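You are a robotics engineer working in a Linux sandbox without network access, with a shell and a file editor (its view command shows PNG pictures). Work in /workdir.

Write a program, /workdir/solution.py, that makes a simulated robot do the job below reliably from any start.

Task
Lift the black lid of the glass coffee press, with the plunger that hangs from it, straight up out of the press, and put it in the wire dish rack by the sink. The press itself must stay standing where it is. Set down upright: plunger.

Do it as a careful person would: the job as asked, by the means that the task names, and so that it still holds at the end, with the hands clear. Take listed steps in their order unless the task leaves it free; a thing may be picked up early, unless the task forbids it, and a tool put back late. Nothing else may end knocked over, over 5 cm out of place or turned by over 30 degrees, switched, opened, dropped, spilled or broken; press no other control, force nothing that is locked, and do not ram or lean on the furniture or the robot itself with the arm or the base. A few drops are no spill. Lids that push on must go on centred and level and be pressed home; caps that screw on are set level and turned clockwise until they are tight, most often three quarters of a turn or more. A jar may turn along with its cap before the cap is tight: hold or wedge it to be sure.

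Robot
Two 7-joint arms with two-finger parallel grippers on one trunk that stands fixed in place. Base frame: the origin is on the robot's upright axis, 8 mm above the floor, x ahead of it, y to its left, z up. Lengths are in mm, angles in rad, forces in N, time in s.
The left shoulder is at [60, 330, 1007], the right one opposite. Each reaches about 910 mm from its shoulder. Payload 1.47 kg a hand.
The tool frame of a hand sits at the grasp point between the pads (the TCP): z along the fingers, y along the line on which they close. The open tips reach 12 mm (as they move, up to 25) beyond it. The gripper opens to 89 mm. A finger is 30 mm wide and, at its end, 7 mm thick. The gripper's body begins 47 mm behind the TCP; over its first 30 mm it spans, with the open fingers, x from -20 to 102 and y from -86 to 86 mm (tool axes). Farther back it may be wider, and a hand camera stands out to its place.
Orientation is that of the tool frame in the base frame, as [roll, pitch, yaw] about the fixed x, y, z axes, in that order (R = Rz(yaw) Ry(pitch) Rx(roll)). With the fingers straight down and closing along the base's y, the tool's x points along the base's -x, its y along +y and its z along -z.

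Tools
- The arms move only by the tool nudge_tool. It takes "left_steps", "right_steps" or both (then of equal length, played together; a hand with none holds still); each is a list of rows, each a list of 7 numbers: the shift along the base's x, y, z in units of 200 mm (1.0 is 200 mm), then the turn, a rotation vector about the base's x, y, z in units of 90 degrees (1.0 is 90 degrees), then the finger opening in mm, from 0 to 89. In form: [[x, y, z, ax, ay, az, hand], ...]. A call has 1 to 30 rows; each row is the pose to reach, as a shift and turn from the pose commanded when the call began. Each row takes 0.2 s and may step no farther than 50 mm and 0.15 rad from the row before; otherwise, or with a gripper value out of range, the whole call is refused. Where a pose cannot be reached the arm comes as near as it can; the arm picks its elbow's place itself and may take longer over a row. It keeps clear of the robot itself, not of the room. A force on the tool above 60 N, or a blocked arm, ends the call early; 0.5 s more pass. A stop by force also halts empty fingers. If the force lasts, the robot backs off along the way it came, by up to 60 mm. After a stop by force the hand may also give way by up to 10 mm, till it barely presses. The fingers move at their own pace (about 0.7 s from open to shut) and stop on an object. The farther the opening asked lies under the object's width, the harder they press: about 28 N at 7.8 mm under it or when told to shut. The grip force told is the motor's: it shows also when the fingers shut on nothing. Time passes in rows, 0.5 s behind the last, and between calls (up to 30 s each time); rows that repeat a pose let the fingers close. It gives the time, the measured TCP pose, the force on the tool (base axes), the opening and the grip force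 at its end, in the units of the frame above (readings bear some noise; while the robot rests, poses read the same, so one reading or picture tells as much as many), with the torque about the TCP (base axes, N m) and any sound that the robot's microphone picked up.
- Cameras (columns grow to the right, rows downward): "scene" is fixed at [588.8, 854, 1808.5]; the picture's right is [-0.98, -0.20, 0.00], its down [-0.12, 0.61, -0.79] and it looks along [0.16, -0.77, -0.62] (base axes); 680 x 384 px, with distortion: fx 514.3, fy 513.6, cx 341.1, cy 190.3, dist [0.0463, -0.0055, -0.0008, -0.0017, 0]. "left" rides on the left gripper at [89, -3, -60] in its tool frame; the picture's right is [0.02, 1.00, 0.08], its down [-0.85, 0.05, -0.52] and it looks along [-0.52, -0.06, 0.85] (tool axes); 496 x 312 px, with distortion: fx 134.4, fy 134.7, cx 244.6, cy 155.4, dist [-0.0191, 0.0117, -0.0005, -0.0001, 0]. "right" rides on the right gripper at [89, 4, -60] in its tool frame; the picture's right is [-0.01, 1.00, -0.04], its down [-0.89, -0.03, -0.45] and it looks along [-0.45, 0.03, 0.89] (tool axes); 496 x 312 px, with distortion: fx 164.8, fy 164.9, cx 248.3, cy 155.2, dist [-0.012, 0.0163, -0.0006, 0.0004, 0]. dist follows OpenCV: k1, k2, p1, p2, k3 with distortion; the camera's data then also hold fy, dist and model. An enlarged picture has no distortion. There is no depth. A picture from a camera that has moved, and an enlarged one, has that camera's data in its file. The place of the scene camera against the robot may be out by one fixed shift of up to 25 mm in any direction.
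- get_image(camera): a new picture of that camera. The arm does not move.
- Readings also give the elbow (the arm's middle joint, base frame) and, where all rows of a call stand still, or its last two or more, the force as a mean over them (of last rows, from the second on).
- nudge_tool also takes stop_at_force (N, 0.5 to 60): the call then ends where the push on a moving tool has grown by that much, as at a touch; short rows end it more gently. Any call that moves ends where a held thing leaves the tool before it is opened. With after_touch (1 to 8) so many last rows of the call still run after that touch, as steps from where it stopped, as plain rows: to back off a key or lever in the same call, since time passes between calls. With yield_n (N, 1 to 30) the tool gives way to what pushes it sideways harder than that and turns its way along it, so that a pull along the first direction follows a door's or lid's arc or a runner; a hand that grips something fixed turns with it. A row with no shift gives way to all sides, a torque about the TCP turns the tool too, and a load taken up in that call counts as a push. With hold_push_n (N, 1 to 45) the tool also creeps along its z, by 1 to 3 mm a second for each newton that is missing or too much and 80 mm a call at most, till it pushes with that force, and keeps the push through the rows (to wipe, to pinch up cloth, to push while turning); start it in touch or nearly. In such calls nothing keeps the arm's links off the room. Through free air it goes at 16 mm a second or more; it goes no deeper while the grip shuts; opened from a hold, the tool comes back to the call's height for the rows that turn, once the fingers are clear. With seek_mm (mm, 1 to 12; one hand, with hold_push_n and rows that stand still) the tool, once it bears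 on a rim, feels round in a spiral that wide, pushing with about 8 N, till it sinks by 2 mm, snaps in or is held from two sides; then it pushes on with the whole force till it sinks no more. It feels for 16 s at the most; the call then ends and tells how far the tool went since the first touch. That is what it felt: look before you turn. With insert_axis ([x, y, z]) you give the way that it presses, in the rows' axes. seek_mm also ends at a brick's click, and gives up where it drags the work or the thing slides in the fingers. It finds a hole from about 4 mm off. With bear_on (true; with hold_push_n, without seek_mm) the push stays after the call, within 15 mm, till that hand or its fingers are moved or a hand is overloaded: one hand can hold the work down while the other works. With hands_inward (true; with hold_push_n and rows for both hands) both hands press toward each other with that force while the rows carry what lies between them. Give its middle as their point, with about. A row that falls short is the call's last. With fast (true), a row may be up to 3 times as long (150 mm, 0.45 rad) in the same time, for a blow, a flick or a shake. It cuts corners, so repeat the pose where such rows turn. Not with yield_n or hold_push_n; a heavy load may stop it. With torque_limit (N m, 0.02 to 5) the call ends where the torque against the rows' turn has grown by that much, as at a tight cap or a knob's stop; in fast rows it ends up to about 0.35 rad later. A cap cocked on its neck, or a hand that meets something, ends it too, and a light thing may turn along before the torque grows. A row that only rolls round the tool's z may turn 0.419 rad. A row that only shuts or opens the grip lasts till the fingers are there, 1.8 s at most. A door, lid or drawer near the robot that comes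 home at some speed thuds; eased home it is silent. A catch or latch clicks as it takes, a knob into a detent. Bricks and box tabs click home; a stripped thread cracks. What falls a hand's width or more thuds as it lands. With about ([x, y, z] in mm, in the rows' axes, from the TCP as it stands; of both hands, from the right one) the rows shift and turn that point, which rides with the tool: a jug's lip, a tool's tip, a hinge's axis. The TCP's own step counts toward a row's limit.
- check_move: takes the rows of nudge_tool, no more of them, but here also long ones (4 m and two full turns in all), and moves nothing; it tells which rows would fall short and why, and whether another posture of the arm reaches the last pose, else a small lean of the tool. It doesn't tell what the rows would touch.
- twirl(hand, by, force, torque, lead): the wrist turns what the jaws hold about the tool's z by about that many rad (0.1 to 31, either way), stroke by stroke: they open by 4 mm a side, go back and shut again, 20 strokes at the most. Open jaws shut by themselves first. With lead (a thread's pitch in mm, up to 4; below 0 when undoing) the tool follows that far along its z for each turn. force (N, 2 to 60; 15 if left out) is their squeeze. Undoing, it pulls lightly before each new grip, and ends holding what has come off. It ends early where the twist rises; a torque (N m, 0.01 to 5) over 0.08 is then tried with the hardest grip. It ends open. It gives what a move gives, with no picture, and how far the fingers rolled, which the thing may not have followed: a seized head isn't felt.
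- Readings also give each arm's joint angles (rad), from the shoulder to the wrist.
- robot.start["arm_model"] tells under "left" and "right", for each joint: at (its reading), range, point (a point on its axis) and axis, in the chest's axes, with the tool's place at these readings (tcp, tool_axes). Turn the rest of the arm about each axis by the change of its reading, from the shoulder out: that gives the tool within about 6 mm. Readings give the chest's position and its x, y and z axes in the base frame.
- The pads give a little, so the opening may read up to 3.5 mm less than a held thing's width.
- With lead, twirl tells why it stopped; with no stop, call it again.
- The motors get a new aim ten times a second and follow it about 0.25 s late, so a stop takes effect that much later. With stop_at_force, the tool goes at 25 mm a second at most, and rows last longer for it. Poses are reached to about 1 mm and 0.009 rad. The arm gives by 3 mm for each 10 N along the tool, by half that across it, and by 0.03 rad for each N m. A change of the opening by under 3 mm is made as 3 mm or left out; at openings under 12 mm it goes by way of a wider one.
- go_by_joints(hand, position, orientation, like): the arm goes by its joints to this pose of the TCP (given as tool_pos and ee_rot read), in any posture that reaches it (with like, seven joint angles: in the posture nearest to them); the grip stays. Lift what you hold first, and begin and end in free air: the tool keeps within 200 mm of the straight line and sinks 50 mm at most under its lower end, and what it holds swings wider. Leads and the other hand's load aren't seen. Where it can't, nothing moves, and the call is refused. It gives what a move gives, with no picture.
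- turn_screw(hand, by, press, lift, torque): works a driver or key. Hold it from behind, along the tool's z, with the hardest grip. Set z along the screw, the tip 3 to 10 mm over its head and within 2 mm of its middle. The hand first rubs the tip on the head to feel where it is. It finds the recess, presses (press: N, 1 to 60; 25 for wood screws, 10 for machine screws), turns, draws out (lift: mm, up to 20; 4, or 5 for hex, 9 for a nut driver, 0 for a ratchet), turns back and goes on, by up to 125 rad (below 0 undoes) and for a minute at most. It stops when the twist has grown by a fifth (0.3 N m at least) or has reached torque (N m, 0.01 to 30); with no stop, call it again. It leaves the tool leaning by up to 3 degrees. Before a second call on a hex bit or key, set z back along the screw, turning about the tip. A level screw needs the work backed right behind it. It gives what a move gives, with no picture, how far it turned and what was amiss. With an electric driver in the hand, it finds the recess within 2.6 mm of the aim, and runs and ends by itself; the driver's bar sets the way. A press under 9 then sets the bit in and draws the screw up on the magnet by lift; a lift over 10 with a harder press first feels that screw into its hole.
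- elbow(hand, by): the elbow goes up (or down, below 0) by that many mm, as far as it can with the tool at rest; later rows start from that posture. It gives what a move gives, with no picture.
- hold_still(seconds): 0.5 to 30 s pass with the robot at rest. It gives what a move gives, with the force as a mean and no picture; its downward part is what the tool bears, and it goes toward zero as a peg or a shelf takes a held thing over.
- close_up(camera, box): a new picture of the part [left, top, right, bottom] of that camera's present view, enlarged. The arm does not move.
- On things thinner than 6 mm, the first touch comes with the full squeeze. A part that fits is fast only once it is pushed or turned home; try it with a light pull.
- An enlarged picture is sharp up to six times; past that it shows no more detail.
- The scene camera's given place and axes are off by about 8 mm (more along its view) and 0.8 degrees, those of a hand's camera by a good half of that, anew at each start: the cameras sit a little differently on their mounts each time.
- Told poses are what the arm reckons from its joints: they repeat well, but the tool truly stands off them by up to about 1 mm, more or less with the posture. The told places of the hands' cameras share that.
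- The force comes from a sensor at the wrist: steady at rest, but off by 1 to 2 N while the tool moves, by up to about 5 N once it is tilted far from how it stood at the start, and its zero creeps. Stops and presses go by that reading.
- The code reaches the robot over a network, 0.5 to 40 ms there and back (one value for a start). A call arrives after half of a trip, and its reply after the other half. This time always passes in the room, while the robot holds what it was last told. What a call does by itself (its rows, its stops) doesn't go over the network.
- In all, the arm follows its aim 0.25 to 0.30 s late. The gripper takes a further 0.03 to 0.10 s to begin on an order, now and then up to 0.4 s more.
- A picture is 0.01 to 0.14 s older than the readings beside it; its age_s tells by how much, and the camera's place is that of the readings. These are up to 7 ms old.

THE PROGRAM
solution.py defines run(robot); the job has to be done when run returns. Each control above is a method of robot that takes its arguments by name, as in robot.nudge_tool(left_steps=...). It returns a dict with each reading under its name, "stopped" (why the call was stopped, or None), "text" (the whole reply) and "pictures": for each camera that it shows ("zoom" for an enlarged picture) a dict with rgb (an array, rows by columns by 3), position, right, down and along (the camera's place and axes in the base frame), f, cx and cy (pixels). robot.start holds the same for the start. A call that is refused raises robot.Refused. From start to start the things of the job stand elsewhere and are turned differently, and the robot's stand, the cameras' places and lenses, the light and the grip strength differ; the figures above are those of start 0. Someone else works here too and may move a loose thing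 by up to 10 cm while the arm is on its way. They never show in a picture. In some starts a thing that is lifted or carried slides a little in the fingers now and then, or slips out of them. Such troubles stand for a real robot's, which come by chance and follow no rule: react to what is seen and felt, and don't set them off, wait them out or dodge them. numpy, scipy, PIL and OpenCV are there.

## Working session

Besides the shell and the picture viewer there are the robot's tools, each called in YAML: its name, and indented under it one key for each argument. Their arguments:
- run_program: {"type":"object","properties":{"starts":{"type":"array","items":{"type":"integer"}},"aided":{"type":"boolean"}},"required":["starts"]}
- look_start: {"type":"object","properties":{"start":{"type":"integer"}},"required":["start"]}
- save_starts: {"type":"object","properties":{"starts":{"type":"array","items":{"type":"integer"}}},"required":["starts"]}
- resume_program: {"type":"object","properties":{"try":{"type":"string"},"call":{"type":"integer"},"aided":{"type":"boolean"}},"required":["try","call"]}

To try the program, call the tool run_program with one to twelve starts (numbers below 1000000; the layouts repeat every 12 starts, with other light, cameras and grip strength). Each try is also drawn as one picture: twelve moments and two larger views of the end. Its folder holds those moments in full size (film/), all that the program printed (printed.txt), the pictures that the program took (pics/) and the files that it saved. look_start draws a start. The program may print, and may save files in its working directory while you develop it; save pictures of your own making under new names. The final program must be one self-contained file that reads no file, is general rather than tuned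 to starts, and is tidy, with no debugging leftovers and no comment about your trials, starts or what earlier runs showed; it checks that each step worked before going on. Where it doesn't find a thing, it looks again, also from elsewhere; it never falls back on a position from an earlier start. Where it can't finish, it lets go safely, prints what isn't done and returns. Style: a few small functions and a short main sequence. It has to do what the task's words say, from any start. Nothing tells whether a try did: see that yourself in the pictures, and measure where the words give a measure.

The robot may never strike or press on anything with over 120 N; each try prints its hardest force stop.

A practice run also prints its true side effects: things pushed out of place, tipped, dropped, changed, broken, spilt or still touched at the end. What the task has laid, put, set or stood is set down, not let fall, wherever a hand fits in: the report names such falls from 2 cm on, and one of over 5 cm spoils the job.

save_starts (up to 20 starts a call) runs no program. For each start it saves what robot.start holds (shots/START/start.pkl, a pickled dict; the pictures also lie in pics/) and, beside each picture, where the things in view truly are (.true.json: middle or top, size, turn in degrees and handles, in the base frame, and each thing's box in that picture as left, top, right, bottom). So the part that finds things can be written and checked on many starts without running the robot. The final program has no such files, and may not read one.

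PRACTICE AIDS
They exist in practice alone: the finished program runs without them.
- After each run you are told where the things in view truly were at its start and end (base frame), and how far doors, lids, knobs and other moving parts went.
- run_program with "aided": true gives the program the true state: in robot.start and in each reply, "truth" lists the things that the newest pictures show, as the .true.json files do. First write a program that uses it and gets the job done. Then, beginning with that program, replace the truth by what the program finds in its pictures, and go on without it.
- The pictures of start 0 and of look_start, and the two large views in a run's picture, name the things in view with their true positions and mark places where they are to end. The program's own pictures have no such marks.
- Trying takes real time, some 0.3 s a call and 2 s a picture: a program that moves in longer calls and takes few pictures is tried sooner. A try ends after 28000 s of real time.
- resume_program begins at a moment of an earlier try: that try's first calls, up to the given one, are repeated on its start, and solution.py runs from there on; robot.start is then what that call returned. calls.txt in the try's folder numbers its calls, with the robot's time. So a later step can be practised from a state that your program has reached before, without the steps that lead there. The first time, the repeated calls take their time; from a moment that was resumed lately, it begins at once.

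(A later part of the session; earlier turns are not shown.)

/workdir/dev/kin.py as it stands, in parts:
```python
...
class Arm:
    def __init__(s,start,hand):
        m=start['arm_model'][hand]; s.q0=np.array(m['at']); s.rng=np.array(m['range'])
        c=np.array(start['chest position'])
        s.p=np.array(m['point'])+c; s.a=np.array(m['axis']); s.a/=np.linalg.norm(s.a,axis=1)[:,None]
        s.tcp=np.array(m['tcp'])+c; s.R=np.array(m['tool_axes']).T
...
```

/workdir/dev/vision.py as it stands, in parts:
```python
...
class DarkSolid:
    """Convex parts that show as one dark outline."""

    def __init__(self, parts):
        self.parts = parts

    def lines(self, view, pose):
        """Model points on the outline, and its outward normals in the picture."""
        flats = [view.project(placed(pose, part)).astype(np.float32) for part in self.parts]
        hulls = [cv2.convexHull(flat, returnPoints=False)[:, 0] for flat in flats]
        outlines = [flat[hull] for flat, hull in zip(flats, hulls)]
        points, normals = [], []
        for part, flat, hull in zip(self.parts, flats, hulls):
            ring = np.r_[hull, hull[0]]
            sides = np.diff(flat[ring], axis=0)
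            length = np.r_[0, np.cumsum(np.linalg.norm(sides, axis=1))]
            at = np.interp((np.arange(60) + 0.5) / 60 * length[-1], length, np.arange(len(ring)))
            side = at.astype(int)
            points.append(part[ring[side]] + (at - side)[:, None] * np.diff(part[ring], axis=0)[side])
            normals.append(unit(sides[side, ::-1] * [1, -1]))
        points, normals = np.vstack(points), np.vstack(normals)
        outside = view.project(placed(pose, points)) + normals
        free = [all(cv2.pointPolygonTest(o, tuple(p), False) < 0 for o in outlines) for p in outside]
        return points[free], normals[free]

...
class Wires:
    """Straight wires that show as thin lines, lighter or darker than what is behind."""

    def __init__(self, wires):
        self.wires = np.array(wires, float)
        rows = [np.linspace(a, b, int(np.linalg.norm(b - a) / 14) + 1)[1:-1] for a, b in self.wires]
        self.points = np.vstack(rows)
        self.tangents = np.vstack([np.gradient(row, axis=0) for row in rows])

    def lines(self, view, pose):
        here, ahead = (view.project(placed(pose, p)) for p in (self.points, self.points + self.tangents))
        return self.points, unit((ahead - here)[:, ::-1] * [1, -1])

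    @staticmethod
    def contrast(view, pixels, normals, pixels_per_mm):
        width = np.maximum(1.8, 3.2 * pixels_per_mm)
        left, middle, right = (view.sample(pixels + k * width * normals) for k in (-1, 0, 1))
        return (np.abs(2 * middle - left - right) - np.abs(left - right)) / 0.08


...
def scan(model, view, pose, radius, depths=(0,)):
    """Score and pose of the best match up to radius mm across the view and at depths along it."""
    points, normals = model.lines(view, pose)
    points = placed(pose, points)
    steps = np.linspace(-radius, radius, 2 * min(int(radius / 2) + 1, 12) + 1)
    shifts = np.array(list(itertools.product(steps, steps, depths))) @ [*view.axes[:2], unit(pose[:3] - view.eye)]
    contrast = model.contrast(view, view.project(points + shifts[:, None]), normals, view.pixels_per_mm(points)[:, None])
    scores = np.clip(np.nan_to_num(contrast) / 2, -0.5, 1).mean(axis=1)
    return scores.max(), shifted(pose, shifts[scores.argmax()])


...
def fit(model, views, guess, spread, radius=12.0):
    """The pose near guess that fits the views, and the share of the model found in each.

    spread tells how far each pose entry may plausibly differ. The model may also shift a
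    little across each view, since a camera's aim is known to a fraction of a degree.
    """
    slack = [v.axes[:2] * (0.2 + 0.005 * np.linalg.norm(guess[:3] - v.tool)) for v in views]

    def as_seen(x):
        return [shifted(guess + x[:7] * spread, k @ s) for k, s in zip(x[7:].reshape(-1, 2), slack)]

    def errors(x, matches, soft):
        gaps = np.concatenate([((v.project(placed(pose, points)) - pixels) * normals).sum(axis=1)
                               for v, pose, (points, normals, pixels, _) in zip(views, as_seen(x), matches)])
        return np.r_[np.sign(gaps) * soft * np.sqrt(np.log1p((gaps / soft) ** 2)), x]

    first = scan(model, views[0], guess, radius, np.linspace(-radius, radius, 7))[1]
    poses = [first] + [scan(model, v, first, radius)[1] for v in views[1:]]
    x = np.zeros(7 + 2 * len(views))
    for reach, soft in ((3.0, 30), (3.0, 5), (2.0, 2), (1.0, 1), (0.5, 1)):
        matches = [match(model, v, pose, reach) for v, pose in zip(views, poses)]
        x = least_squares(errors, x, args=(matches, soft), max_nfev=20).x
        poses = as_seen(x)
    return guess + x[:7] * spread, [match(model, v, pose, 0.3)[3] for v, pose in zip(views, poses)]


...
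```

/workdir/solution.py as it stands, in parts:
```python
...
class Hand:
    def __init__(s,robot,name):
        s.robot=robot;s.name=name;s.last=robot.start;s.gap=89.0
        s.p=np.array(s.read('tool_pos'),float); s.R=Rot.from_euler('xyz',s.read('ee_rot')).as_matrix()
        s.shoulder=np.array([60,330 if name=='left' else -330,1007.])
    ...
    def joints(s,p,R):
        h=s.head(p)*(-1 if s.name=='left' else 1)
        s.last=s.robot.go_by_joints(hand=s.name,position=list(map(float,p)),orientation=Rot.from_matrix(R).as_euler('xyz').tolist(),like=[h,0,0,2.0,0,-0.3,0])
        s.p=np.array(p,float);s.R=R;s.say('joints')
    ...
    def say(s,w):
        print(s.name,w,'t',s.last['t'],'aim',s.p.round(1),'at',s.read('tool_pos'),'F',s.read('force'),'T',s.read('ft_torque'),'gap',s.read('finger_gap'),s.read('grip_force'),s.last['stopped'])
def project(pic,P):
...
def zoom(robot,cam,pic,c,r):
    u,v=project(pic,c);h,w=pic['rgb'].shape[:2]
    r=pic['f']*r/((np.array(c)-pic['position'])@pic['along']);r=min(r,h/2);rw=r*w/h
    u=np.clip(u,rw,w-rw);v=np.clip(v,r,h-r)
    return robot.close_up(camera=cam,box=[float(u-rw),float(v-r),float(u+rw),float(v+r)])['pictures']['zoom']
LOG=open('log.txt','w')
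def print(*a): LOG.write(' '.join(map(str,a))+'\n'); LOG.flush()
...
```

```bash
cd /workdir; cp solution.py dev/collect8.py; cat > dev/main.py <<'EOF'
"""Lifts the plunger out of the coffee press and stands it in the wire dish rack.

Both hand cameras find the lid and the rack by fitting models of their shapes. One hand takes
the knob from the side while the other watches; the rack's floor is found by touch.
Lengths are in mm. A pose is [x, y, z, lean about x, lean about y, yaw, scale].
"""
import itertools

import cv2
import numpy as np
from scipy.optimize import least_squares
from scipy.spatial.transform import Rotation

UP = np.array([0.0, 0.0, 1.0])

# The plunger's origin is the top of its knob. Profiles are (depth below it, radius).
KNOB_PROFILE = [(0, 9), (1, 12), (3.5, 14.6), (14, 14.6), (20.5, 4)]
LID_PROFILE = [(31, 2), (34.5, 40), (38.5, 46), (49, 46)]
PLUG_PROFILE = [(48, 41.5), (63, 41.5)]
PLUNGER_HEIGHT, DISC_RADIUS, DEPTH_IN_PRESS = 190, 40, 142

# The rack's origin is the middle of its footprint, with x along its length.
RACK_FLOOR, RACK_LOOPS, RACK_RIM = 24, 99, 110
RACK_HALF, LOOPS_MIDDLE, LOOPS_HALF = np.array([172, 142]), np.array([-39, 46.5]), np.array([111, 48.5])

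# The tip of an open finger in the tool frame, mirrored in x and y.
FINGER_CORNERS = [(16.2, 45.5, -19), (16.2, 45.5, 10.4), (14.2, 45.5, 12.3),
                  (15.4, 52.0, -19), (15.4, 52.0, 10.4), (13.4, 52.0, 12.3)]
UPPER_ARM, FOREARM, WRIST_IN_TOOL = 297.7, 351.1, np.array([-76, 0, -247])
OPEN, SQUEEZE, KNOB_WIDTHS = 89, 15, (23, 36)
GRIP_DIP, GRIP_BELOW_TOP, GRIP_SHORT_OF_AXIS, STAND_OFF = 0.2, 10, 7, 110

# Where the hands wait and watch the counter from: place, heading and dip.
POSTS = {"left": ([505, 390, 1060], -0.45, 0.1), "right": ([505, -420, 1160], 0.55, 0.15)}
HOB_SIDE, SINK_SIDE = np.array([760, 250, 860]), np.array([800, -180, 860])
# Further looks: a shift of the posts and a shift of the area that is searched.
LOOKS = [((0, 0, 0), (0, 0, 0)), ((20, 50, 40), (0, 0, 20)), ((20, -50, -15), (0, 0, -20)),
         ((10, 90, 20), (0, 180, 0)), ((10, -90, 20), (0, -180, 0))]


class Setback(Exception):
    """A step did not work; the job is taken up again from a fresh look."""


# Geometry

def unit(v):
    return v / np.linalg.norm(v, axis=-1, keepdims=True)


def grid(*ticks):
    return np.array(list(itertools.product(*ticks)), float)


def upright(point, yaw=0.0, scale=1.0):
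    return np.r_[point, 0.0, 0.0, yaw, scale]


def shifted(pose, by):
    return pose + np.r_[by, 0, 0, 0, 0]


def axes_of(pose):
    return Rotation.from_euler("zyx", pose[5:2:-1]).as_matrix()


def placed(pose, points):
    return pose[:3] + pose[6] * np.asarray(points, float) @ axes_of(pose).T


def aim(heading, dip):
    """Tool axes with the fingers dipping along heading and the camera on top."""
    z = np.array([np.cos(heading) * np.cos(dip), np.sin(heading) * np.cos(dip), -np.sin(dip)])
    y = np.array([np.sin(heading), -np.cos(heading), 0])
    return np.c_[np.cross(y, z), y, z]


# Models and their fit to pictures

class View:
    """An undistorted picture as log brightness, taken from eye by a hand whose TCP was at tool."""

    def __init__(self, picture, eye, axes, tool):
        grey = picture["rgb"].mean(axis=2).astype(np.float32)
        self.image = cv2.GaussianBlur(np.log(grey + 8), (0, 0), 0.7)
        self.eye, self.axes, self.tool = eye, axes, tool
        self.f, self.centre = picture["f"], np.array([picture["cx"], picture["cy"]])

    def project(self, points):
        local = (points - self.eye) @ self.axes.T
        return self.centre + self.f * local[..., :2] / np.maximum(local[..., 2:], 1.0)

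    def pixels_per_mm(self, points):
        return self.f / np.maximum((points - self.eye) @ self.axes[2:].T, 30.0)

    def sample(self, pixels):
        return cv2.remap(self.image, pixels.astype(np.float32), None, cv2.INTER_LINEAR, borderValue=np.nan)


class DarkSolid:
    """Convex parts that show as one dark outline."""

    def __init__(self, parts):
        self.parts, self.points = parts, np.vstack(parts)

    def lines(self, view, pose):
        """Model points on the outline, and its outward normals in the picture."""
        points, normals, outlines = [], [], []
        for part in self.parts:
            flat = view.project(placed(pose, part)).astype(np.float32)
            hull = cv2.convexHull(flat, returnPoints=False)[:, 0]
            ring = np.r_[hull, hull[0]]
            sides = np.diff(flat[ring], axis=0)
            length = np.r_[0, np.cumsum(np.linalg.norm(sides, axis=1))]
            at = np.interp((np.arange(60) + 0.5) / 60 * length[-1], length, np.arange(len(ring)))
            side = at.astype(int)
            points.append(part[ring[side]] + (at - side)[:, None] * np.diff(part[ring], axis=0)[side])
            normals.append(unit(sides[side, ::-1] * [1, -1]))
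            outlines.append(flat[hull])
        points, normals = np.vstack(points), np.vstack(normals)
        outside = view.project(placed(pose, points)) + normals
        free = [all(cv2.pointPolygonTest(o, tuple(p), False) < 0 for o in outlines) for p in outside]
        return points[free], normals[free]

    @staticmethod
    def contrast(view, pixels, normals, pixels_per_mm):
        return sum(view.sample(pixels + width * normals) - view.sample(pixels - width * normals)
                   for width in (1.2, 1.5 + 1.5 * pixels_per_mm)) / 0.5


class Wires:
    """Straight wires that show as thin lines, lighter or darker than what is behind."""

    def __init__(self, wires):
        self.wires = np.array(list(wires), float)
        rows = [np.linspace(a, b, int(np.linalg.norm(b - a) / 14) + 1)[1:-1] for a, b in self.wires]
        self.points = np.vstack(rows)
        self.tangents = np.vstack([np.gradient(row, axis=0) for row in rows])

    def lines(self, view, pose):
        """Model points on the wires, and the wires' normals in the picture."""
        here, ahead = (view.project(placed(pose, p)) for p in (self.points, self.points + self.tangents))
        return self.points, unit((ahead - here)[:, ::-1] * [1, -1])

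    @staticmethod
    def contrast(view, pixels, normals, pixels_per_mm):
        width = np.maximum(1.8, 3.2 * pixels_per_mm)
        left, middle, right = (view.sample(pixels + k * width * normals) for k in (-1, 0, 1))
        return ridge(left, middle, right) / 0.08


def ridge(left, middle, right):
    return np.abs(2 * middle - left - right) - np.abs(left - right)


def turned(profile):
    angles = np.linspace(0, 2 * np.pi, 48, endpoint=False)
    return np.array([(r * np.cos(a), r * np.sin(a), -depth) for depth, r in profile for a in angles])


def rack_wires():
    looped = range(-145, 66, 30)
    for (a, b, z), s in itertools.product([(177, 147, 107), (175.4, 145, 67), (171.5, 141.5, 22)], (-1, 1)):
        yield (-155, s * b, z), (155, s * b, z)
        yield (s * a, -125, z), (s * a, 125, z)
    for y in (-82, -3, 93):
        yield (-170, y, 20), (170, y, 20)
    for x in [*looped, 115, 145]:
        yield (x, -140, 22.5), (x, 140, 22.5)
        yield from (((x, s * 140.5, 22.5), (x, s * 147.5, 107)) for s in (-1, 1))
    for x in looped:
        yield (x + 6, 2, 98), (x + 6, 88, 98)
        yield from (((x, y, 22.5), (x + 6.5, y, 98)) for y in (-3, 93))


LID = DarkSolid([turned(p) for p in (KNOB_PROFILE, LID_PROFILE, PLUG_PROFILE)])
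FINGERS = DarkSolid([np.vstack([np.multiply(FINGER_CORNERS, (x, y, 1)) for x in (-1, 1)]) for y in (-1, 1)])
RACK = Wires(rack_wires())


def scan(model, view, pose, radius, depths=(0,)):
    """Score and pose of the best match up to radius mm across the view and at depths along it."""
    points, normals = model.lines(view, pose)
    points = placed(pose, points)
    steps = np.linspace(-radius, radius, 2 * min(int(radius / 2) + 1, 12) + 1)
    shifts = grid(steps, steps, depths) @ [*view.axes[:2], unit(pose[:3] - view.eye)]
    contrast = model.contrast(view, view.project(points + shifts[:, None]), normals, view.pixels_per_mm(points))
    scores = np.clip(np.nan_to_num(contrast) / 2, -0.5, 1).mean(axis=1)
    return scores.max(), shifted(pose, shifts[scores.argmax()])


def match(model, view, pose, radius):
    """Model points that show up to radius mm across their lines, with their normals, pixels and share."""
    points, normals = model.lines(view, pose)
    world = placed(pose, points)
    zoom = view.pixels_per_mm(world)
    pixels = view.project(world) + np.linspace(-1, 1, 41)[:, None, None] * (radius * zoom + 1.5) * normals
    contrast = model.contrast(view, pixels, normals, zoom)
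    best = np.nan_to_num(contrast).argmax(axis=0), np.arange(len(points))
    found = (contrast[best] > 1) & (best[0] % 40 > 0)
    share = found.sum() / max(np.isfinite(contrast[20]).sum(), len(points) / 2)
    return points[found], normals[found], pixels[best][found], share


def fit(model, views, guess, spread, radius=15.0):
    """The pose near guess that fits the views, and the share of the model found in each.

    spread tells how far each pose entry may plausibly differ. The model may also shift a
    little across each view, since a camera's aim is known to a fraction of a degree.
    """
    slack = [v.axes[:2] * (0.2 + 0.006 * np.linalg.norm(guess[:3] - v.tool)) for v in views]

    def as_seen(x):
        return [shifted(guess + x[:7] * spread, k @ s) for k, s in zip(x[7:].reshape(-1, 2), slack)]

    def errors(x, matches, soft):
        gaps = np.concatenate([((v.project(placed(pose, points)) - pixels) * normals).sum(axis=1)
                               for v, pose, (points, normals, pixels, _) in zip(views, as_seen(x), matches)])
        return np.r_[np.sign(gaps) * soft * np.sqrt(np.log1p((gaps / soft) ** 2)), x]

    first = scan(model, views[0], guess, radius, np.linspace(-radius, radius, 7))[1]
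    poses = [first] + [scan(model, v, first, radius)[1] for v in views[1:]]
    x = np.zeros(7 + 2 * len(views))
    for reach, soft in ((3.0, 30), (3.0, 5), (2.0, 2), (1.0, 1), (0.5, 1)):
        matches = [match(model, v, pose, reach) for v, pose in zip(views, poses)]
        x = least_squares(errors, x, args=(matches, soft), max_nfev=20).x
        poses = as_seen(x)
    return guess + x[:7] * spread, np.array([match(model, v, pose, 0.3)[3] for v, pose in zip(views, poses)])


def best_fit(model, views, guesses, spread, radius=15.0):
    return max((fit(model, views, g, spread, radius) for g in guesses), key=lambda found: found[1].sum())


def distinct(model, scored, apart, count):
    """The best few of the scored poses that differ from each other."""
    best = []
    for _, pose in sorted(scored, key=lambda s: -s[0]):
        points = placed(pose, model.points)
        if all(np.abs(points - placed(p, model.points)).max() > apart for p in best):
            best.append(pose)
        if len(best) == count:
            break
    return best


def rack_guesses(view, centre, yaws, radius, cell=3.0):
    """Likely poses of the rack around centre, judged by its level wires as seen from above."""
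    n, pad = int(radius / cell), int(190 / cell)
    ticks = np.arange(-n - pad, n + pad + 1) * cell
    plane = np.dstack([*np.meshgrid(ticks, ticks), np.zeros((len(ticks),) * 2)])
    level = [((a + b) / 2, tuple(int(e / cell) | 1 for e in (b - a)[:2])) for a, b in RACK.wires if a[2] == b[2]]
    scored = []
    for yaw in yaws:
        frame, layers = upright(centre, yaw), {}
        for z, size in {(middle[2], size) for middle, size in level}:
            top = view.sample(view.project(placed(frame, plane + z * UP)))
            lines = np.nan_to_num(ridge(*(np.roll(top, k, axis=int(size[0] == 1)) for k in (-2, 0, 2))))
            layers[z, size] = cv2.dilate(cv2.boxFilter(np.clip(lines, -0.1, 0.2), -1, size, normalize=False), None)
        for sign, turn in ((1, 0), (-1, np.pi)):
            score = 0
            for middle, size in level:
                i, j = np.round(pad + sign * middle[:2] / cell).astype(int)
                score = score + layers[middle[2], size][j:j + 2 * n + 1, i:i + 2 * n + 1]
            for _ in range(3):
                _, peak, _, at = cv2.minMaxLoc(score)
                scored.append((peak, upright(placed(frame, [*(np.array(at) - n) * cell, 0]), yaw + turn)))
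                cv2.circle(score, at, 6, 0, -1)
    return distinct(RACK, scored, 20, 5)


# The hands

class Hand:
    """An arm with its gripper and camera."""

    def __init__(self, robot, name):
        self.robot, self.name, self.opening = robot, name, OPEN
        self.side = 1 if name == "left" else -1
        self.shoulder = np.add(robot.start["chest position"], [60, 330 * self.side, 0])
        self.read(robot.start)
        self.frame = robot.start["pictures"][name]
        self.eye = (self.frame["position"] - self.place) @ self.axes
        self.camera_axes = np.array([self.frame[k] for k in ("right", "down", "along")]) @ self.axes
        self.eye_error, self.brightest = np.zeros(3), 0
        self.calibrate()

    def read(self, reply):
        self.place, angles, self.force, self.gap = (
            np.array(reply[f"{self.name}_{k}"], float) for k in ("tool_pos", "ee_rot", "force", "finger_gap"))
        self.axes = Rotation.from_euler("xyz", angles).as_matrix()
        return reply.get("stopped")

    def close_up(self, points, margin):
        """An enlarged picture of points in the tool frame, with margin mm around them."""
        whole = View(self.frame, self.eye, self.camera_axes, np.zeros(3))
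        size = np.array(whole.image.shape[::-1])
        pixels, border = whole.project(points), margin * whole.pixels_per_mm(points)
        low, high = np.clip([(pixels - border).min(axis=0), (pixels + border).max(axis=0)], 0, size)
        half = max(*(high - low) / size, 1 / 6) * size / 2
        middle = np.clip((low + high) / 2, half, size - half)
        box = np.r_[middle - half, middle + half].tolist()
        return self.robot.close_up(camera=self.name, box=box)["pictures"]["zoom"]

    def calibrate(self):
        """Finds where the camera sits from the open fingers, which alone are dark in every picture."""
        picture = self.close_up(FINGERS.points, 12)
        self.brightest = np.maximum(self.brightest, picture["rgb"])
        view = View({**picture, "rgb": self.brightest}, self.eye, self.camera_axes, np.zeros(3))
        pose, shares = fit(FINGERS, [view], upright(np.zeros(3)), [6, 6, 6, 0, 0, 0, 0], 18)
        LOG('calib', self.name, pose[:3], shares)
        if shares[0] > 0.4:
            self.eye_error = pose[:3]

    def look(self, points, margin):
        picture = self.close_up((points - self.place) @ self.axes, margin)
        eye = self.place + self.axes @ (self.eye - self.eye_error)
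        return View(picture, eye, self.camera_axes @ self.axes.T, self.place)

    def nudge(self, shift=(0, 0, 0), turn=(0, 0, 0), step=25, rest=1, **limits):
        """Shifts and turns the tool evenly, rests for some rows, and tells if it was stopped."""
        count = int(min(max(np.linalg.norm(shift) / step, np.linalg.norm(turn) / 0.1) + 1, 30 - rest))
        whole = np.r_[np.divide(shift, 200), np.divide(turn, np.pi / 2)]
        rows = [[*(whole * min(k / count, 1)).tolist(), self.opening] for k in range(1, count + rest + 1)]
        return self.read(self.robot.nudge_tool(**{f"{self.name}_steps": rows}, **limits))

    def move(self, place, axes):
        self.nudge(place - self.place, Rotation.from_matrix(axes @ self.axes.T).as_rotvec())
        self.check_arrival(place)

    def swing(self, place, axes):
        """Goes by the joints, into the posture nearest to a plain arm with its elbow up."""
        wrist = place + axes @ WRIST_IN_TOOL - self.shoulder
        span = min(np.linalg.norm(wrist), UPPER_ARM + FOREARM - 1)
        bend = np.arccos((span ** 2 - UPPER_ARM ** 2 - FOREARM ** 2) / (2 * UPPER_ARM * FOREARM))
        lean = np.arccos(unit(wrist)[2]) - np.arctan2(FOREARM * np.sin(bend), UPPER_ARM + FOREARM * np.cos(bend))
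        shoulder, elbow = lean - 0.177, bend + 0.4
        like = np.r_[-self.side * np.arctan2(wrist[1], wrist[0]), shoulder, 0, elbow, 0,
                     np.arccos(axes[2, 2]) - shoulder - elbow, 0]
        self.read(self.robot.go_by_joints(hand=self.name, position=place.tolist(), like=like.tolist(),
                                          orientation=Rotation.from_matrix(axes).as_euler("xyz").tolist()))
        self.check_arrival(place)

    def check_arrival(self, place):
        if np.linalg.norm(self.place - place) > 5:
            raise Setback(f"the {self.name} hand did not get where it was sent")

    def set_opening(self, opening):
        self.opening = opening
        self.nudge(rest=2)

    def go_to_post(self, shift=(0, 0, 0)):
        place, heading, dip = POSTS[self.name]
        if np.linalg.norm(np.add(place, shift) - self.place) > 5:
            self.swing(np.add(place, shift), aim(heading, dip))
            self.calibrate()

    def grip_pose(self, knob, dip=GRIP_DIP):
        """The tool's place and axes when it holds the knob whose top is at that point."""
        heading = np.arctan2(*(knob - self.shoulder)[1::-1])
        return knob - aim(heading, 0) @ [GRIP_BELOW_TOP, 0, GRIP_SHORT_OF_AXIS], aim(heading, dip)

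    def reaches(self, knob):
        place, axes = self.grip_pose(knob)
        return np.linalg.norm(place + axes @ WRIST_IN_TOOL - self.shoulder) < UPPER_ARM + FOREARM - 3

    def holds_knob(self):
        return self.opening == SQUEEZE and KNOB_WIDTHS[0] < self.gap < KNOB_WIDTHS[1]

    def check_hold(self):
        if not self.holds_knob():
            raise Setback("the knob is not between the fingers")

    def withdraw(self):
        self.set_opening(OPEN)
        self.nudge(-STAND_OFF * self.axes[:, 2])


# Finding things

def fit_rack(hands, guesses):
    views = [hand.look(placed(guesses[0], RACK.points), 35) for hand in hands]
    return best_fit(RACK, views, guesses, [20, 20, 20, 0, 0, 0.1, 0.02])


def find_rack(left, right):
    for post_shift, area_shift in LOOKS:
        right.go_to_post(post_shift)
        left.go_to_post(post_shift)
        centre = SINK_SIDE + area_shift
        view = right.look(centre + turned([(0, 260), (-RACK_RIM, 260)]), 0)
        rack, shares = fit_rack([right, left], rack_guesses(view, centre, np.radians(np.arange(0, 180, 2)), 230))
        LOG('rack', rack, shares)
        if shares.mean() > 0.6:
            return rack
    raise Setback("the dish rack was not found")


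def find_plunger(left, right, rack, in_rack_first):
    """The pose of the standing plunger, and the views that show it."""
    sides = [(left, right, HOB_SIDE), (right, left, rack[:3])][::-1 if in_rack_first else 1]
    for (post_shift, area_shift), (hand, other, centre) in itertools.product(LOOKS, sides):
        right.go_to_post(post_shift)
        left.go_to_post(post_shift)
        knobs = [*centre[:2], rack[2]] + grid(range(-160, 161, 40), range(-160, 161, 40), (222, 290)) + area_shift
        wide = hand.look(knobs, 0)
        for guess in distinct(LID, [scan(LID, wide, upright(knob), 30) for knob in knobs], 45, 2):
            views = [h.look(placed(guess, LID.points), 30) for h in (hand, other)]
            plunger, shares = fit(LID, views, guess, [20, 20, 20, 0.03, 0.03, 0, 0.05], 35)
            LOG('lid', hand.name, guess[:3], plunger, shares)
            if shares.min() > 0.35 and shares.mean() > 0.5:
                return plunger, views
    raise Setback("the plunger was not found standing")


def foot_in(rack, plunger):
    """The plunger's foot in the rack's frame."""
    return (placed(plunger, -PLUNGER_HEIGHT * UP) - rack[:3]) @ axes_of(rack) / rack[6]


def is_over(rack, plunger):
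    return (np.abs(foot_in(rack, plunger)[:2]) < RACK_HALF).all()


def stands_in(rack, plunger):
    return is_over(rack, plunger) and foot_in(rack, plunger)[2] < RACK_FLOOR + 30 and np.hypot(*plunger[3:5]) < 0.1


# Planning

def above_rim(rack, plunger, knob):
    """The place over knob at which the plunger's foot clears the rack."""
    return np.r_[knob[:2], rack[2] + RACK_RIM * rack[6] + PLUNGER_HEIGHT * plunger[6] + 35]


def lifted_clear(rack, plunger):
    if is_over(rack, plunger):
        return above_rim(rack, plunger, plunger)
    return plunger[:3] + (DEPTH_IN_PRESS * plunger[6] + 30) * UP


def best_spot(hand, rack, plunger, press, on_loops=False):
    """Where the knob's top should end up for this hand: the room around the foot, and that point."""
    spots = grid(range(-130, 131, 4), range(-100, 101, 4))
    beyond_loops = (np.abs(spots - LOOPS_MIDDLE) - LOOPS_HALF).max(axis=1)
    within_walls = (RACK_HALF - np.abs(spots)).min(axis=1)
    room = np.minimum(10 - beyond_loops if on_loops else beyond_loops, within_walls) - DISC_RADIUS * plunger[6]
    feet = placed(rack, np.c_[spots, np.full(len(spots), RACK_LOOPS if on_loops else RACK_FLOOR)])
    arm = (feet - hand.shoulder)[:, :2]
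    beside_press = np.abs(unit(arm)[:, ::-1] * [1, -1] @ (press - hand.shoulder)[:2])
    merit = np.minimum(room, 22) - 0.02 * np.linalg.norm(spots, axis=1) - 0.01 * np.linalg.norm(arm, axis=1)
    for i in np.argsort(-merit):
        knob = feet[i] + PLUNGER_HEIGHT * plunger[6] * UP
        if room[i] > 4 and beside_press[i] > 170 and hand.reaches(above_rim(rack, plunger, knob)):
            return room[i], knob
    return 0, None


def choose_hand(hands, rack, plunger, press):
    able = [hand for hand in hands if hand.reaches(lifted_clear(rack, plunger))]
    if not able:
        raise Setback("the plunger is out of reach")
    return max(able, key=lambda hand: min(best_spot(hand, rack, plunger, press)[0], 15))


def choose_spot(hand, rack, plunger, press):
    """A spot on the rack's floor, else one on its plate loops from which the other hand can go on."""
    for on_loops in (False, True):
        room, knob = best_spot(hand, rack, plunger, press, on_loops)
        LOG('spot', on_loops, room, knob)
        if room:
            return knob
    raise Setback("no free place in the rack is within reach")


# The steps

def grasp(hand, plunger, views):
    """Takes the knob from the side, looking again on the way. Returns the plunger's refined pose."""
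    place, axes = hand.grip_pose(plunger[:3])
    hand.swing(place - STAND_OFF * axes[:, 2], axes)
    near = hand.look(placed(plunger, LID.points), 25)
    plunger, shares = fit(LID, [near, *views], upright(plunger[:3], 0, plunger[6]), [20, 20, 20, 0, 0, 0, 0.04], 8)
    LOG('near', plunger, shares)
    if shares[0] < 0.3:
        raise Setback("the plunger is no longer where it was seen")
    hand.move(*hand.grip_pose(plunger[:3]))
    seen, shares = fit(LID, [hand.look(placed(plunger, LID.points), 15)], plunger, [20, 20, 0, 0, 0, 0, 0], 5)
    LOG('over', seen - plunger, shares)
    if shares[0] < 0.15 or np.linalg.norm(seen - plunger) > 7:
        raise Setback("the plunger is no longer where it was seen")
    hand.set_opening(45)
    empty = hand.force[2]
    hand.set_opening(SQUEEZE)
    hand.check_hold()
    return plunger, empty


def lift(hand, rack, plunger, empty):
    """Straight up, weighing on the way so that the press is not taken along."""
    top = hand.place[2] + lifted_clear(rack, plunger)[2] - plunger[2]
    hand.nudge(10 * UP, step=5, rest=3)
    LOG('load', empty - hand.force[2])
    if empty - hand.force[2] > 3.5:
        raise Setback("more than the plunger hangs on the knob")
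    hand.nudge((top - hand.place[2]) * UP, step=15)
    hand.check_hold()


def hover(hand, rack, plunger, press, spot, dip):
    """Carries the plunger over spot, keeping its height until the press and its handle are passed."""
    place, axes = hand.grip_pose(above_rim(rack, plunger, spot), dip)
    if np.linalg.norm((hand.place - press)[:2]) < 100:
        way = (spot - press) * [1, 1, 0]
        past = press + way * min(1, 160 / np.linalg.norm(way))
        hand.move(*hand.grip_pose(np.r_[past[:2], hand.place[2] + GRIP_BELOW_TOP], dip))
    hand.move(place, axes)
    hand.check_hold()


def lean_in_hand(hand, watcher, knob, scale):
    """How far the held plunger's top leans away from the arm, as the other hand sees it."""
    guess = upright(knob, 0, scale)
    seen, shares = fit(LID, [watcher.look(placed(guess, LID.points), 35)], guess, [4, 4, 12, 0.06, 0.06, 0, 0], 22)
    lean = axes_of(seen)[:, 2] @ np.cross(UP, hand.axes[:, 1])
    LOG('hang', seen - guess, np.degrees(lean), shares)
    return lean if shares[0] > 0.25 and abs(lean) > 0.025 else 0.0


def follow_rack(hands, rack):
    """The rack's pose now, in case it has been moved."""
    wide = hands[0].look(placed(rack, RACK.points), 80)
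    guesses = rack_guesses(wide, rack[:3], rack[5] + np.radians(np.arange(-30, 31, 2)), 130)
    seen, shares = fit_rack(hands, [*guesses[:3], rack])
    LOG('rack again', seen, shares)
    return seen if shares.max() > 0.5 else rack


def set_down(hand, watcher, rack, plunger, press):
    """Lowers the plunger till it stands. Where its foot catches on a wire, tries a little aside."""
    dip = GRIP_DIP
    spot = choose_spot(hand, rack, plunger, press)
    for aside in (0, 0, 7, -7, 14, -14):
        hover(hand, rack, plunger, press, spot, dip)
        dip -= lean_in_hand(hand, watcher, above_rim(rack, plunger, spot), plunger[6])
        rack = follow_rack([watcher, hand], rack)
        spot = choose_spot(hand, rack, plunger, press) + axes_of(rack) @ [aside, -aside, 0]
        hover(hand, rack, plunger, press, spot, dip)
        if lower(hand, spot):
            return
    raise Setback("the plunger found no footing in the rack")


def lower(hand, spot):
    """Goes down to a light touch and tells if it came at the height of spot."""
    height = spot[2] - GRIP_BELOW_TOP
    touched = hand.nudge((height - 18 - hand.place[2]) * UP, step=4, rest=0, stop_at_force=2)
    LOG('lower', touched, hand.place[2] - height)
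    hand.check_hold()
    return touched and hand.place[2] < height + 35


def put_back(hand, rack, plunger):
    """Returns the plunger to where it was taken from."""
    if np.linalg.norm((hand.place - plunger[:3])[:2]) > 20:
        place, axes = hand.grip_pose(lifted_clear(rack, plunger))
        hand.nudge((place[2] - hand.place[2]) * UP)
        hand.move(place, axes)
    lower(hand, plunger)


def transfer(hand, watcher, rack, plunger, views, press):
    try:
        plunger, empty = grasp(hand, plunger, views)
        lift(hand, rack, plunger, empty)
        set_down(hand, watcher, rack, plunger, press)
    except Setback:
        if hand.holds_knob():
            put_back(hand, rack, plunger)
        raise
    finally:
        hand.withdraw()


def run(robot):
    left, right = Hand(robot, "left"), Hand(robot, "right")
    press, carried = None, False
    for tries_left in range(5, -1, -1):
        try:
            rack = find_rack(left, right)
            plunger, views = find_plunger(left, right, rack, carried)
            if stands_in(rack, plunger):
                print("Done: the plunger stands upright in the dish rack.")
                return
            press = plunger[:3] if press is None else press
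            if tries_left:
                hand = choose_hand([left, right], rack, plunger, press)
                transfer(hand, right if hand is left else left, rack, plunger, views, press)
                carried = True
        except (Setback, robot.Refused) as trouble:
            print(f"Setback: {trouble}.")
    print("Not done: the plunger does not stand in the dish rack.")
EOF
cat > dev/debug_tail.py <<'EOF'


# ---- development wrapper ----
import pickle as _pickle
_log = open('log.txt', 'w'); _views = []
def LOG(*a):
    with np.printoptions(precision=2, suppress=True, linewidth=200):
        _log.write(' '.join(str(round(float(x), 2)) if isinstance(x, float) else str(x) for x in a) + '\n'); _log.flush()
_read, _look, _run = Hand.read, Hand.look, run
def _read2(s, r):
    o = _read(s, r)
    LOG('   ', s.name, 't', r['t'], s.place, 'F', s.force, 'gap', s.gap, r[s.name + '_grip_force'], o or '', [k + ':' + str(r[k]) for k in r if 'reach' in k or 'sound' in k or 'hear' in k] or '')
    return o
def _look2(s, p, m):
    v = _look(s, p, m); _views.append(dict(vars(v), image=v.image.astype(np.float16), name=s.name)); LOG('    view', len(_views) - 1, s.name); return v
Hand.read, Hand.look = _read2, _look2
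def run(robot):
    try: _run(robot)
    finally: _pickle.dump(_views, open('views.pkl', 'wb'))
EOF
cat > dev/build.sh <<'EOF'
#!/bin/bash
cd /workdir
if [ "$1" = final ]; then grep -v '^ *LOG(' dev/main.py > solution.py; else cat dev/main.py dev/debug_tail.py $2 > solution.py; fi
python3 -m py_compile solution.py && wc -l solution.py
EOF
chmod +x dev/build.sh; dev/build.sh
```

```text
621 solution.py
```

run_program:
  starts: [36,37]

```text
start 36: the program ran to its end; ended at 56 s after 38 calls; force stops 0; side effects: none; picture: runs/009_start36/film.png
truly, at the start (base frame, mm): plunger middle [749.0, 195.0, 977.0], turned -99.0 degrees; dish rack middle [869.0, -185.0, 905.0], turned -13.0 degrees; coffee press middle [745.0, 170.0, 943.0], turned -99.0 degrees
truly, at the end (base frame, mm): plunger middle [761.0, -230.0, 969.0], turned -128.0 degrees; dish rack middle [869.0, -185.0, 905.0], turned -13.0 degrees; coffee press middle [745.0, 170.0, 943.0], turned -99.0 degrees; cooker back left knob middle [551.0, 416.0, 799.0], turned to 180.0 degrees (shut 180.0, open 0.0); cooker back right knob middle [554.0, 324.0, 799.0], turned to 180.0 degrees (shut 180.0, open 0.0); cooker front left knob middle [548.0, 507.0, 799.0], turned to 180.0 degrees (shut 180.0, open 0.0); cooker front right knob middle [557.0, 233.0, 799.0], turned to 180.0 degrees (shut 180.0, open 0.0); cooker oven dial middle [560.0, 142.0, 799.0], turned to 0.0 degrees (shut 0.0, open 260.0)
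truly, parts that move: cooker back left knob turns from 180 (shut) to 0 (open) degrees: 180 at the start, 180 to 180 on the way, 180 at the end; cooker back right knob turns from 180 (shut) to 0 (open) degrees: 180 at the start, 180 to 180 on the way, 180 at the end; cooker front left knob turns from 180 (shut) to 0 (open) degrees: 180 at the start, 180 to 180 on the way, 180 at the end; cooker front right knob turns from 180 (shut) to 0 (open) degrees: 180 at the start, 180 to 180 on the way, 180 at the end; cooker oven dial turns from 0 (shut) to 260 (open) degrees: 0 at the start, 0 to 0 on the way, 0 at the end
Done: the plunger stands upright in the dish rack.

start 37: the program ran to its end; ended at 52 s after 38 calls; force stops 0; side effects: none; picture: runs/009_start37/film.png
truly, at the start (base frame, mm): plunger middle [726.0, 233.0, 984.0], turned -105.0 degrees; dish rack middle [871.0, -155.0, 907.0], turned 26.0 degrees; coffee press middle [719.0, 208.0, 948.0], turned -105.0 degrees
truly, at the end (base frame, mm): plunger middle [868.0, -238.0, 974.0], turned -139.0 degrees; dish rack middle [871.0, -155.0, 907.0], turned 26.0 degrees; coffee press middle [719.0, 208.0, 948.0], turned -105.0 degrees; cooker back left knob middle [536.0, 433.0, 801.0], turned to 180.0 degrees (shut 180.0, open 0.0); cooker back right knob middle [543.0, 342.0, 801.0], turned to 180.0 degrees (shut 180.0, open 0.0); cooker front left knob middle [530.0, 524.0, 801.0], turned to 180.0 degrees (shut 180.0, open 0.0); cooker front right knob middle [549.0, 251.0, 801.0], turned to 180.0 degrees (shut 180.0, open 0.0); cooker oven dial middle [555.0, 160.0, 801.0], turned to -0.0 degrees (shut 0.0, open 260.0)
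truly, parts that move: cooker back left knob turns from 180 (shut) to 0 (open) degrees: 180 at the start, 180 to 180 on the way, 180 at the end; cooker back right knob turns from 180 (shut) to 0 (open) degrees: 180 at the start, 180 to 180 on the way, 180 at the end; cooker front left knob turns from 180 (shut) to 0 (open) degrees: 180 at the start, 180 to 180 on the way, 180 at the end; cooker front right knob turns from 180 (shut) to 0 (open) degrees: 180 at the start, 180 to 180 on the way, 180 at the end; cooker oven dial turns from 0 (shut) to 260 (open) degrees: -0 at the start, -0 to -0 on the way, -0 at the end; galley sink tap spout turns from 0 (shut) to 60 (open) degrees: 0 at the start, 0 to 0 on the way, 0 at the end
Done: the plunger stands upright in the dish rack.
```

```bash
cd /workdir; grep -v '   view' runs/009_start36/log.txt | tr -s ' ' | cut -c1-170; grep -v '^ ' runs/009_start37/log.txt | tr -s ' '| cut -c1-170; ls runs/009_start36
```

```text
 left t 0.0 [ 274. 531.3 1279.4] F [0. 0. 0.] gap 88.8 0.1 
calib left [ 4.84 -1.23 -2.92] [0.55]
 right t 0.0 [ 353.6 -168.5 1267.8] F [0. 0. 0.] gap 88.8 0.1 
calib right [-2.78 -6.99 0.2 ] [0.54]
 right t 3.0 [ 504.8 -420.6 1160.1] F [ 0.5 -0.2 0.1] gap 88.8 0.1 
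calib right [-2.77 -7.02 0.29] [0.66]
 left t 8.3 [ 504.8 389.6 1060.1] F [ 2.5 -0.6 -4.9] gap 88.8 0.1 
calib left [ 4.77 -1.15 -2.83] [0.55]
rack [ 865.94 -177.26 850.18 0. 0. 6.06 1. ] [0.75 0.72]
lid left [ 753.44 190.97 1073.11] [ 742.88 196.89 1074.84 -0. -0.01 0. 0.98] [0.84 0.79]
 left t 17.2 [ 630.2 219.9 1086.4] F [ 2.3 -1.2 -5.1] gap 88.8 0.0 
near [ 744.71 194.34 1075.9 0. 0. 0. 0.99] [0.6 0.8 0.82]
 left t 19.2 [ 737.7 195.5 1066.4] F [ 2.2 -1.2 -5.1] gap 88.8 0.0 
over [ 4.02 -1.31 0. 0. 0. 0. 0. ] [0.65]
 left t 21.7 [ 737.5 194.6 1066.4] F [ 2.1 -1.3 -5. ] gap 44.8 0.1 
 left t 23.1 [ 737.5 194.6 1066.4] F [ 2. -1.1 -4.9] gap 29.1 27.6 
 left t 24.8 [ 737.4 194.8 1076.4] F [ 2. -1.1 -5.7] gap 29.1 28.5 
load 0.7
 left t 27.8 [ 738. 194.8 1236.7] F [ 2.2 -1.4 -5.7] gap 29.1 27.8 
spot False 22.54 [ 764.2 -220.02 1061.58]
 left t 30.8 [ 744.1 38.9 1236.3] F [ 2.1 -0.8 -5.6] gap 29.1 27.9 
 left t 34.6 [ 758.5 -215. 1172.7] F [ 2.4 -0.6 -5.2] gap 29.1 28.1 
hang [ 1.34 -0.6 -5.12 0.01 -0.02 0. 0. ] -0.63 [0.43]
rack again [ 868.37 -186.82 851.27 0. 0. 6.07 0.99] [0.7 0.53]
spot False 22.54 [ 755.61 -227.31 1062.56]
 left t 37.2 [ 750.8 -222.7 1172.6] F [ 2.4 -0.3 -5.4] gap 29.1 27.6 
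 left t 43.2 [ 751.1 -222.7 1058. ] F [ 2.2 -0.7 -4.1] gap 29.1 28.0 stopped in row 27 (left hand): the force on the tool changed by as much as was asked; the commanded p
lower stopped in row 27 (left hand): the force on the tool changed by as much as was asked; the commanded pose now lies on the row's line, as far along as the tool got 5.
 left t 45.0 [ 751.1 -222.8 1057.8] F [ 2.1 -0.6 -4.5] gap 88.8 0.0 
 left t 46.8 [ 666.6 -154.6 1079.7] F [ 2.2 -0.7 -4.6] gap 88.8 0.1 
 left t 49.7 [ 505. 389.9 1060.2] F [ 2.5 -0.7 -5. ] gap 88.8 0.1 
calib left [ 4.77 -1.14 -2.85] [0.55]
rack [ 864.79 -176.42 851.06 0. 0. 6.06 1. ] [0.64 0.75]
lid right [ 769.64 -221.21 1053.6 ] [ 758.04 -228.01 1064.3 -0.01 -0.01 0. 0.99] [0.95 0.78]
calib left [-3.17 0.8 -1.85] [0.54]
calib right [ 4.19 -3.75 -3.36] [0.66]
calib right [ 4.37 -3.8 -3.52] [0.81]
calib left [-3.53 0.76 2.02] [0.54]
rack [ 870.52 -149.27 854.67 0. 0. 0.45 1. ] [0.78 0.59]
lid left [ 722.29 238.32 1084.32] [ 721.75 236.07 1083.93 0. -0.01 0. 1.02] [0.62 0.56]
near [ 723.97 232.99 1083.36 0. 0. 0. 1.03] [0.56 0.62 0.61]
over [1.15 0.64 0. 0. 0. 0. 0. ] [0.73]
load 1.4
spot False 24.85 [ 865.9 -226.9 1074.11]
hang [-0.12 1.57 2.24 0. 0. 0. 0. ] 0.24 [0.76]
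rack again [ 870.99 -159.04 855.02 0. 0. 0.45 1. ] [0.61 0.39]
spot False 24.85 [ 866.22 -237.18 1074.61]
lower stopped in row 28 (right hand): the force on the tool changed by as much as was asked; the commanded pose now lies on the row's line, as far along as the tool got -
calib right [ 4.39 -3.8 -3.53] [0.81]
rack [ 871. -149. 854.71 0. 0. 0.45 1. ] [0.72 0.59]
lid right [ 870.78 -234.56 1072.35] [ 866.71 -235.52 1075.03 -0.01 -0.01 0. 1.02] [0.92 0.63]
calls.txt
film
film.png
log.txt
pics
printed.txt
solution.py
views.pkl
```

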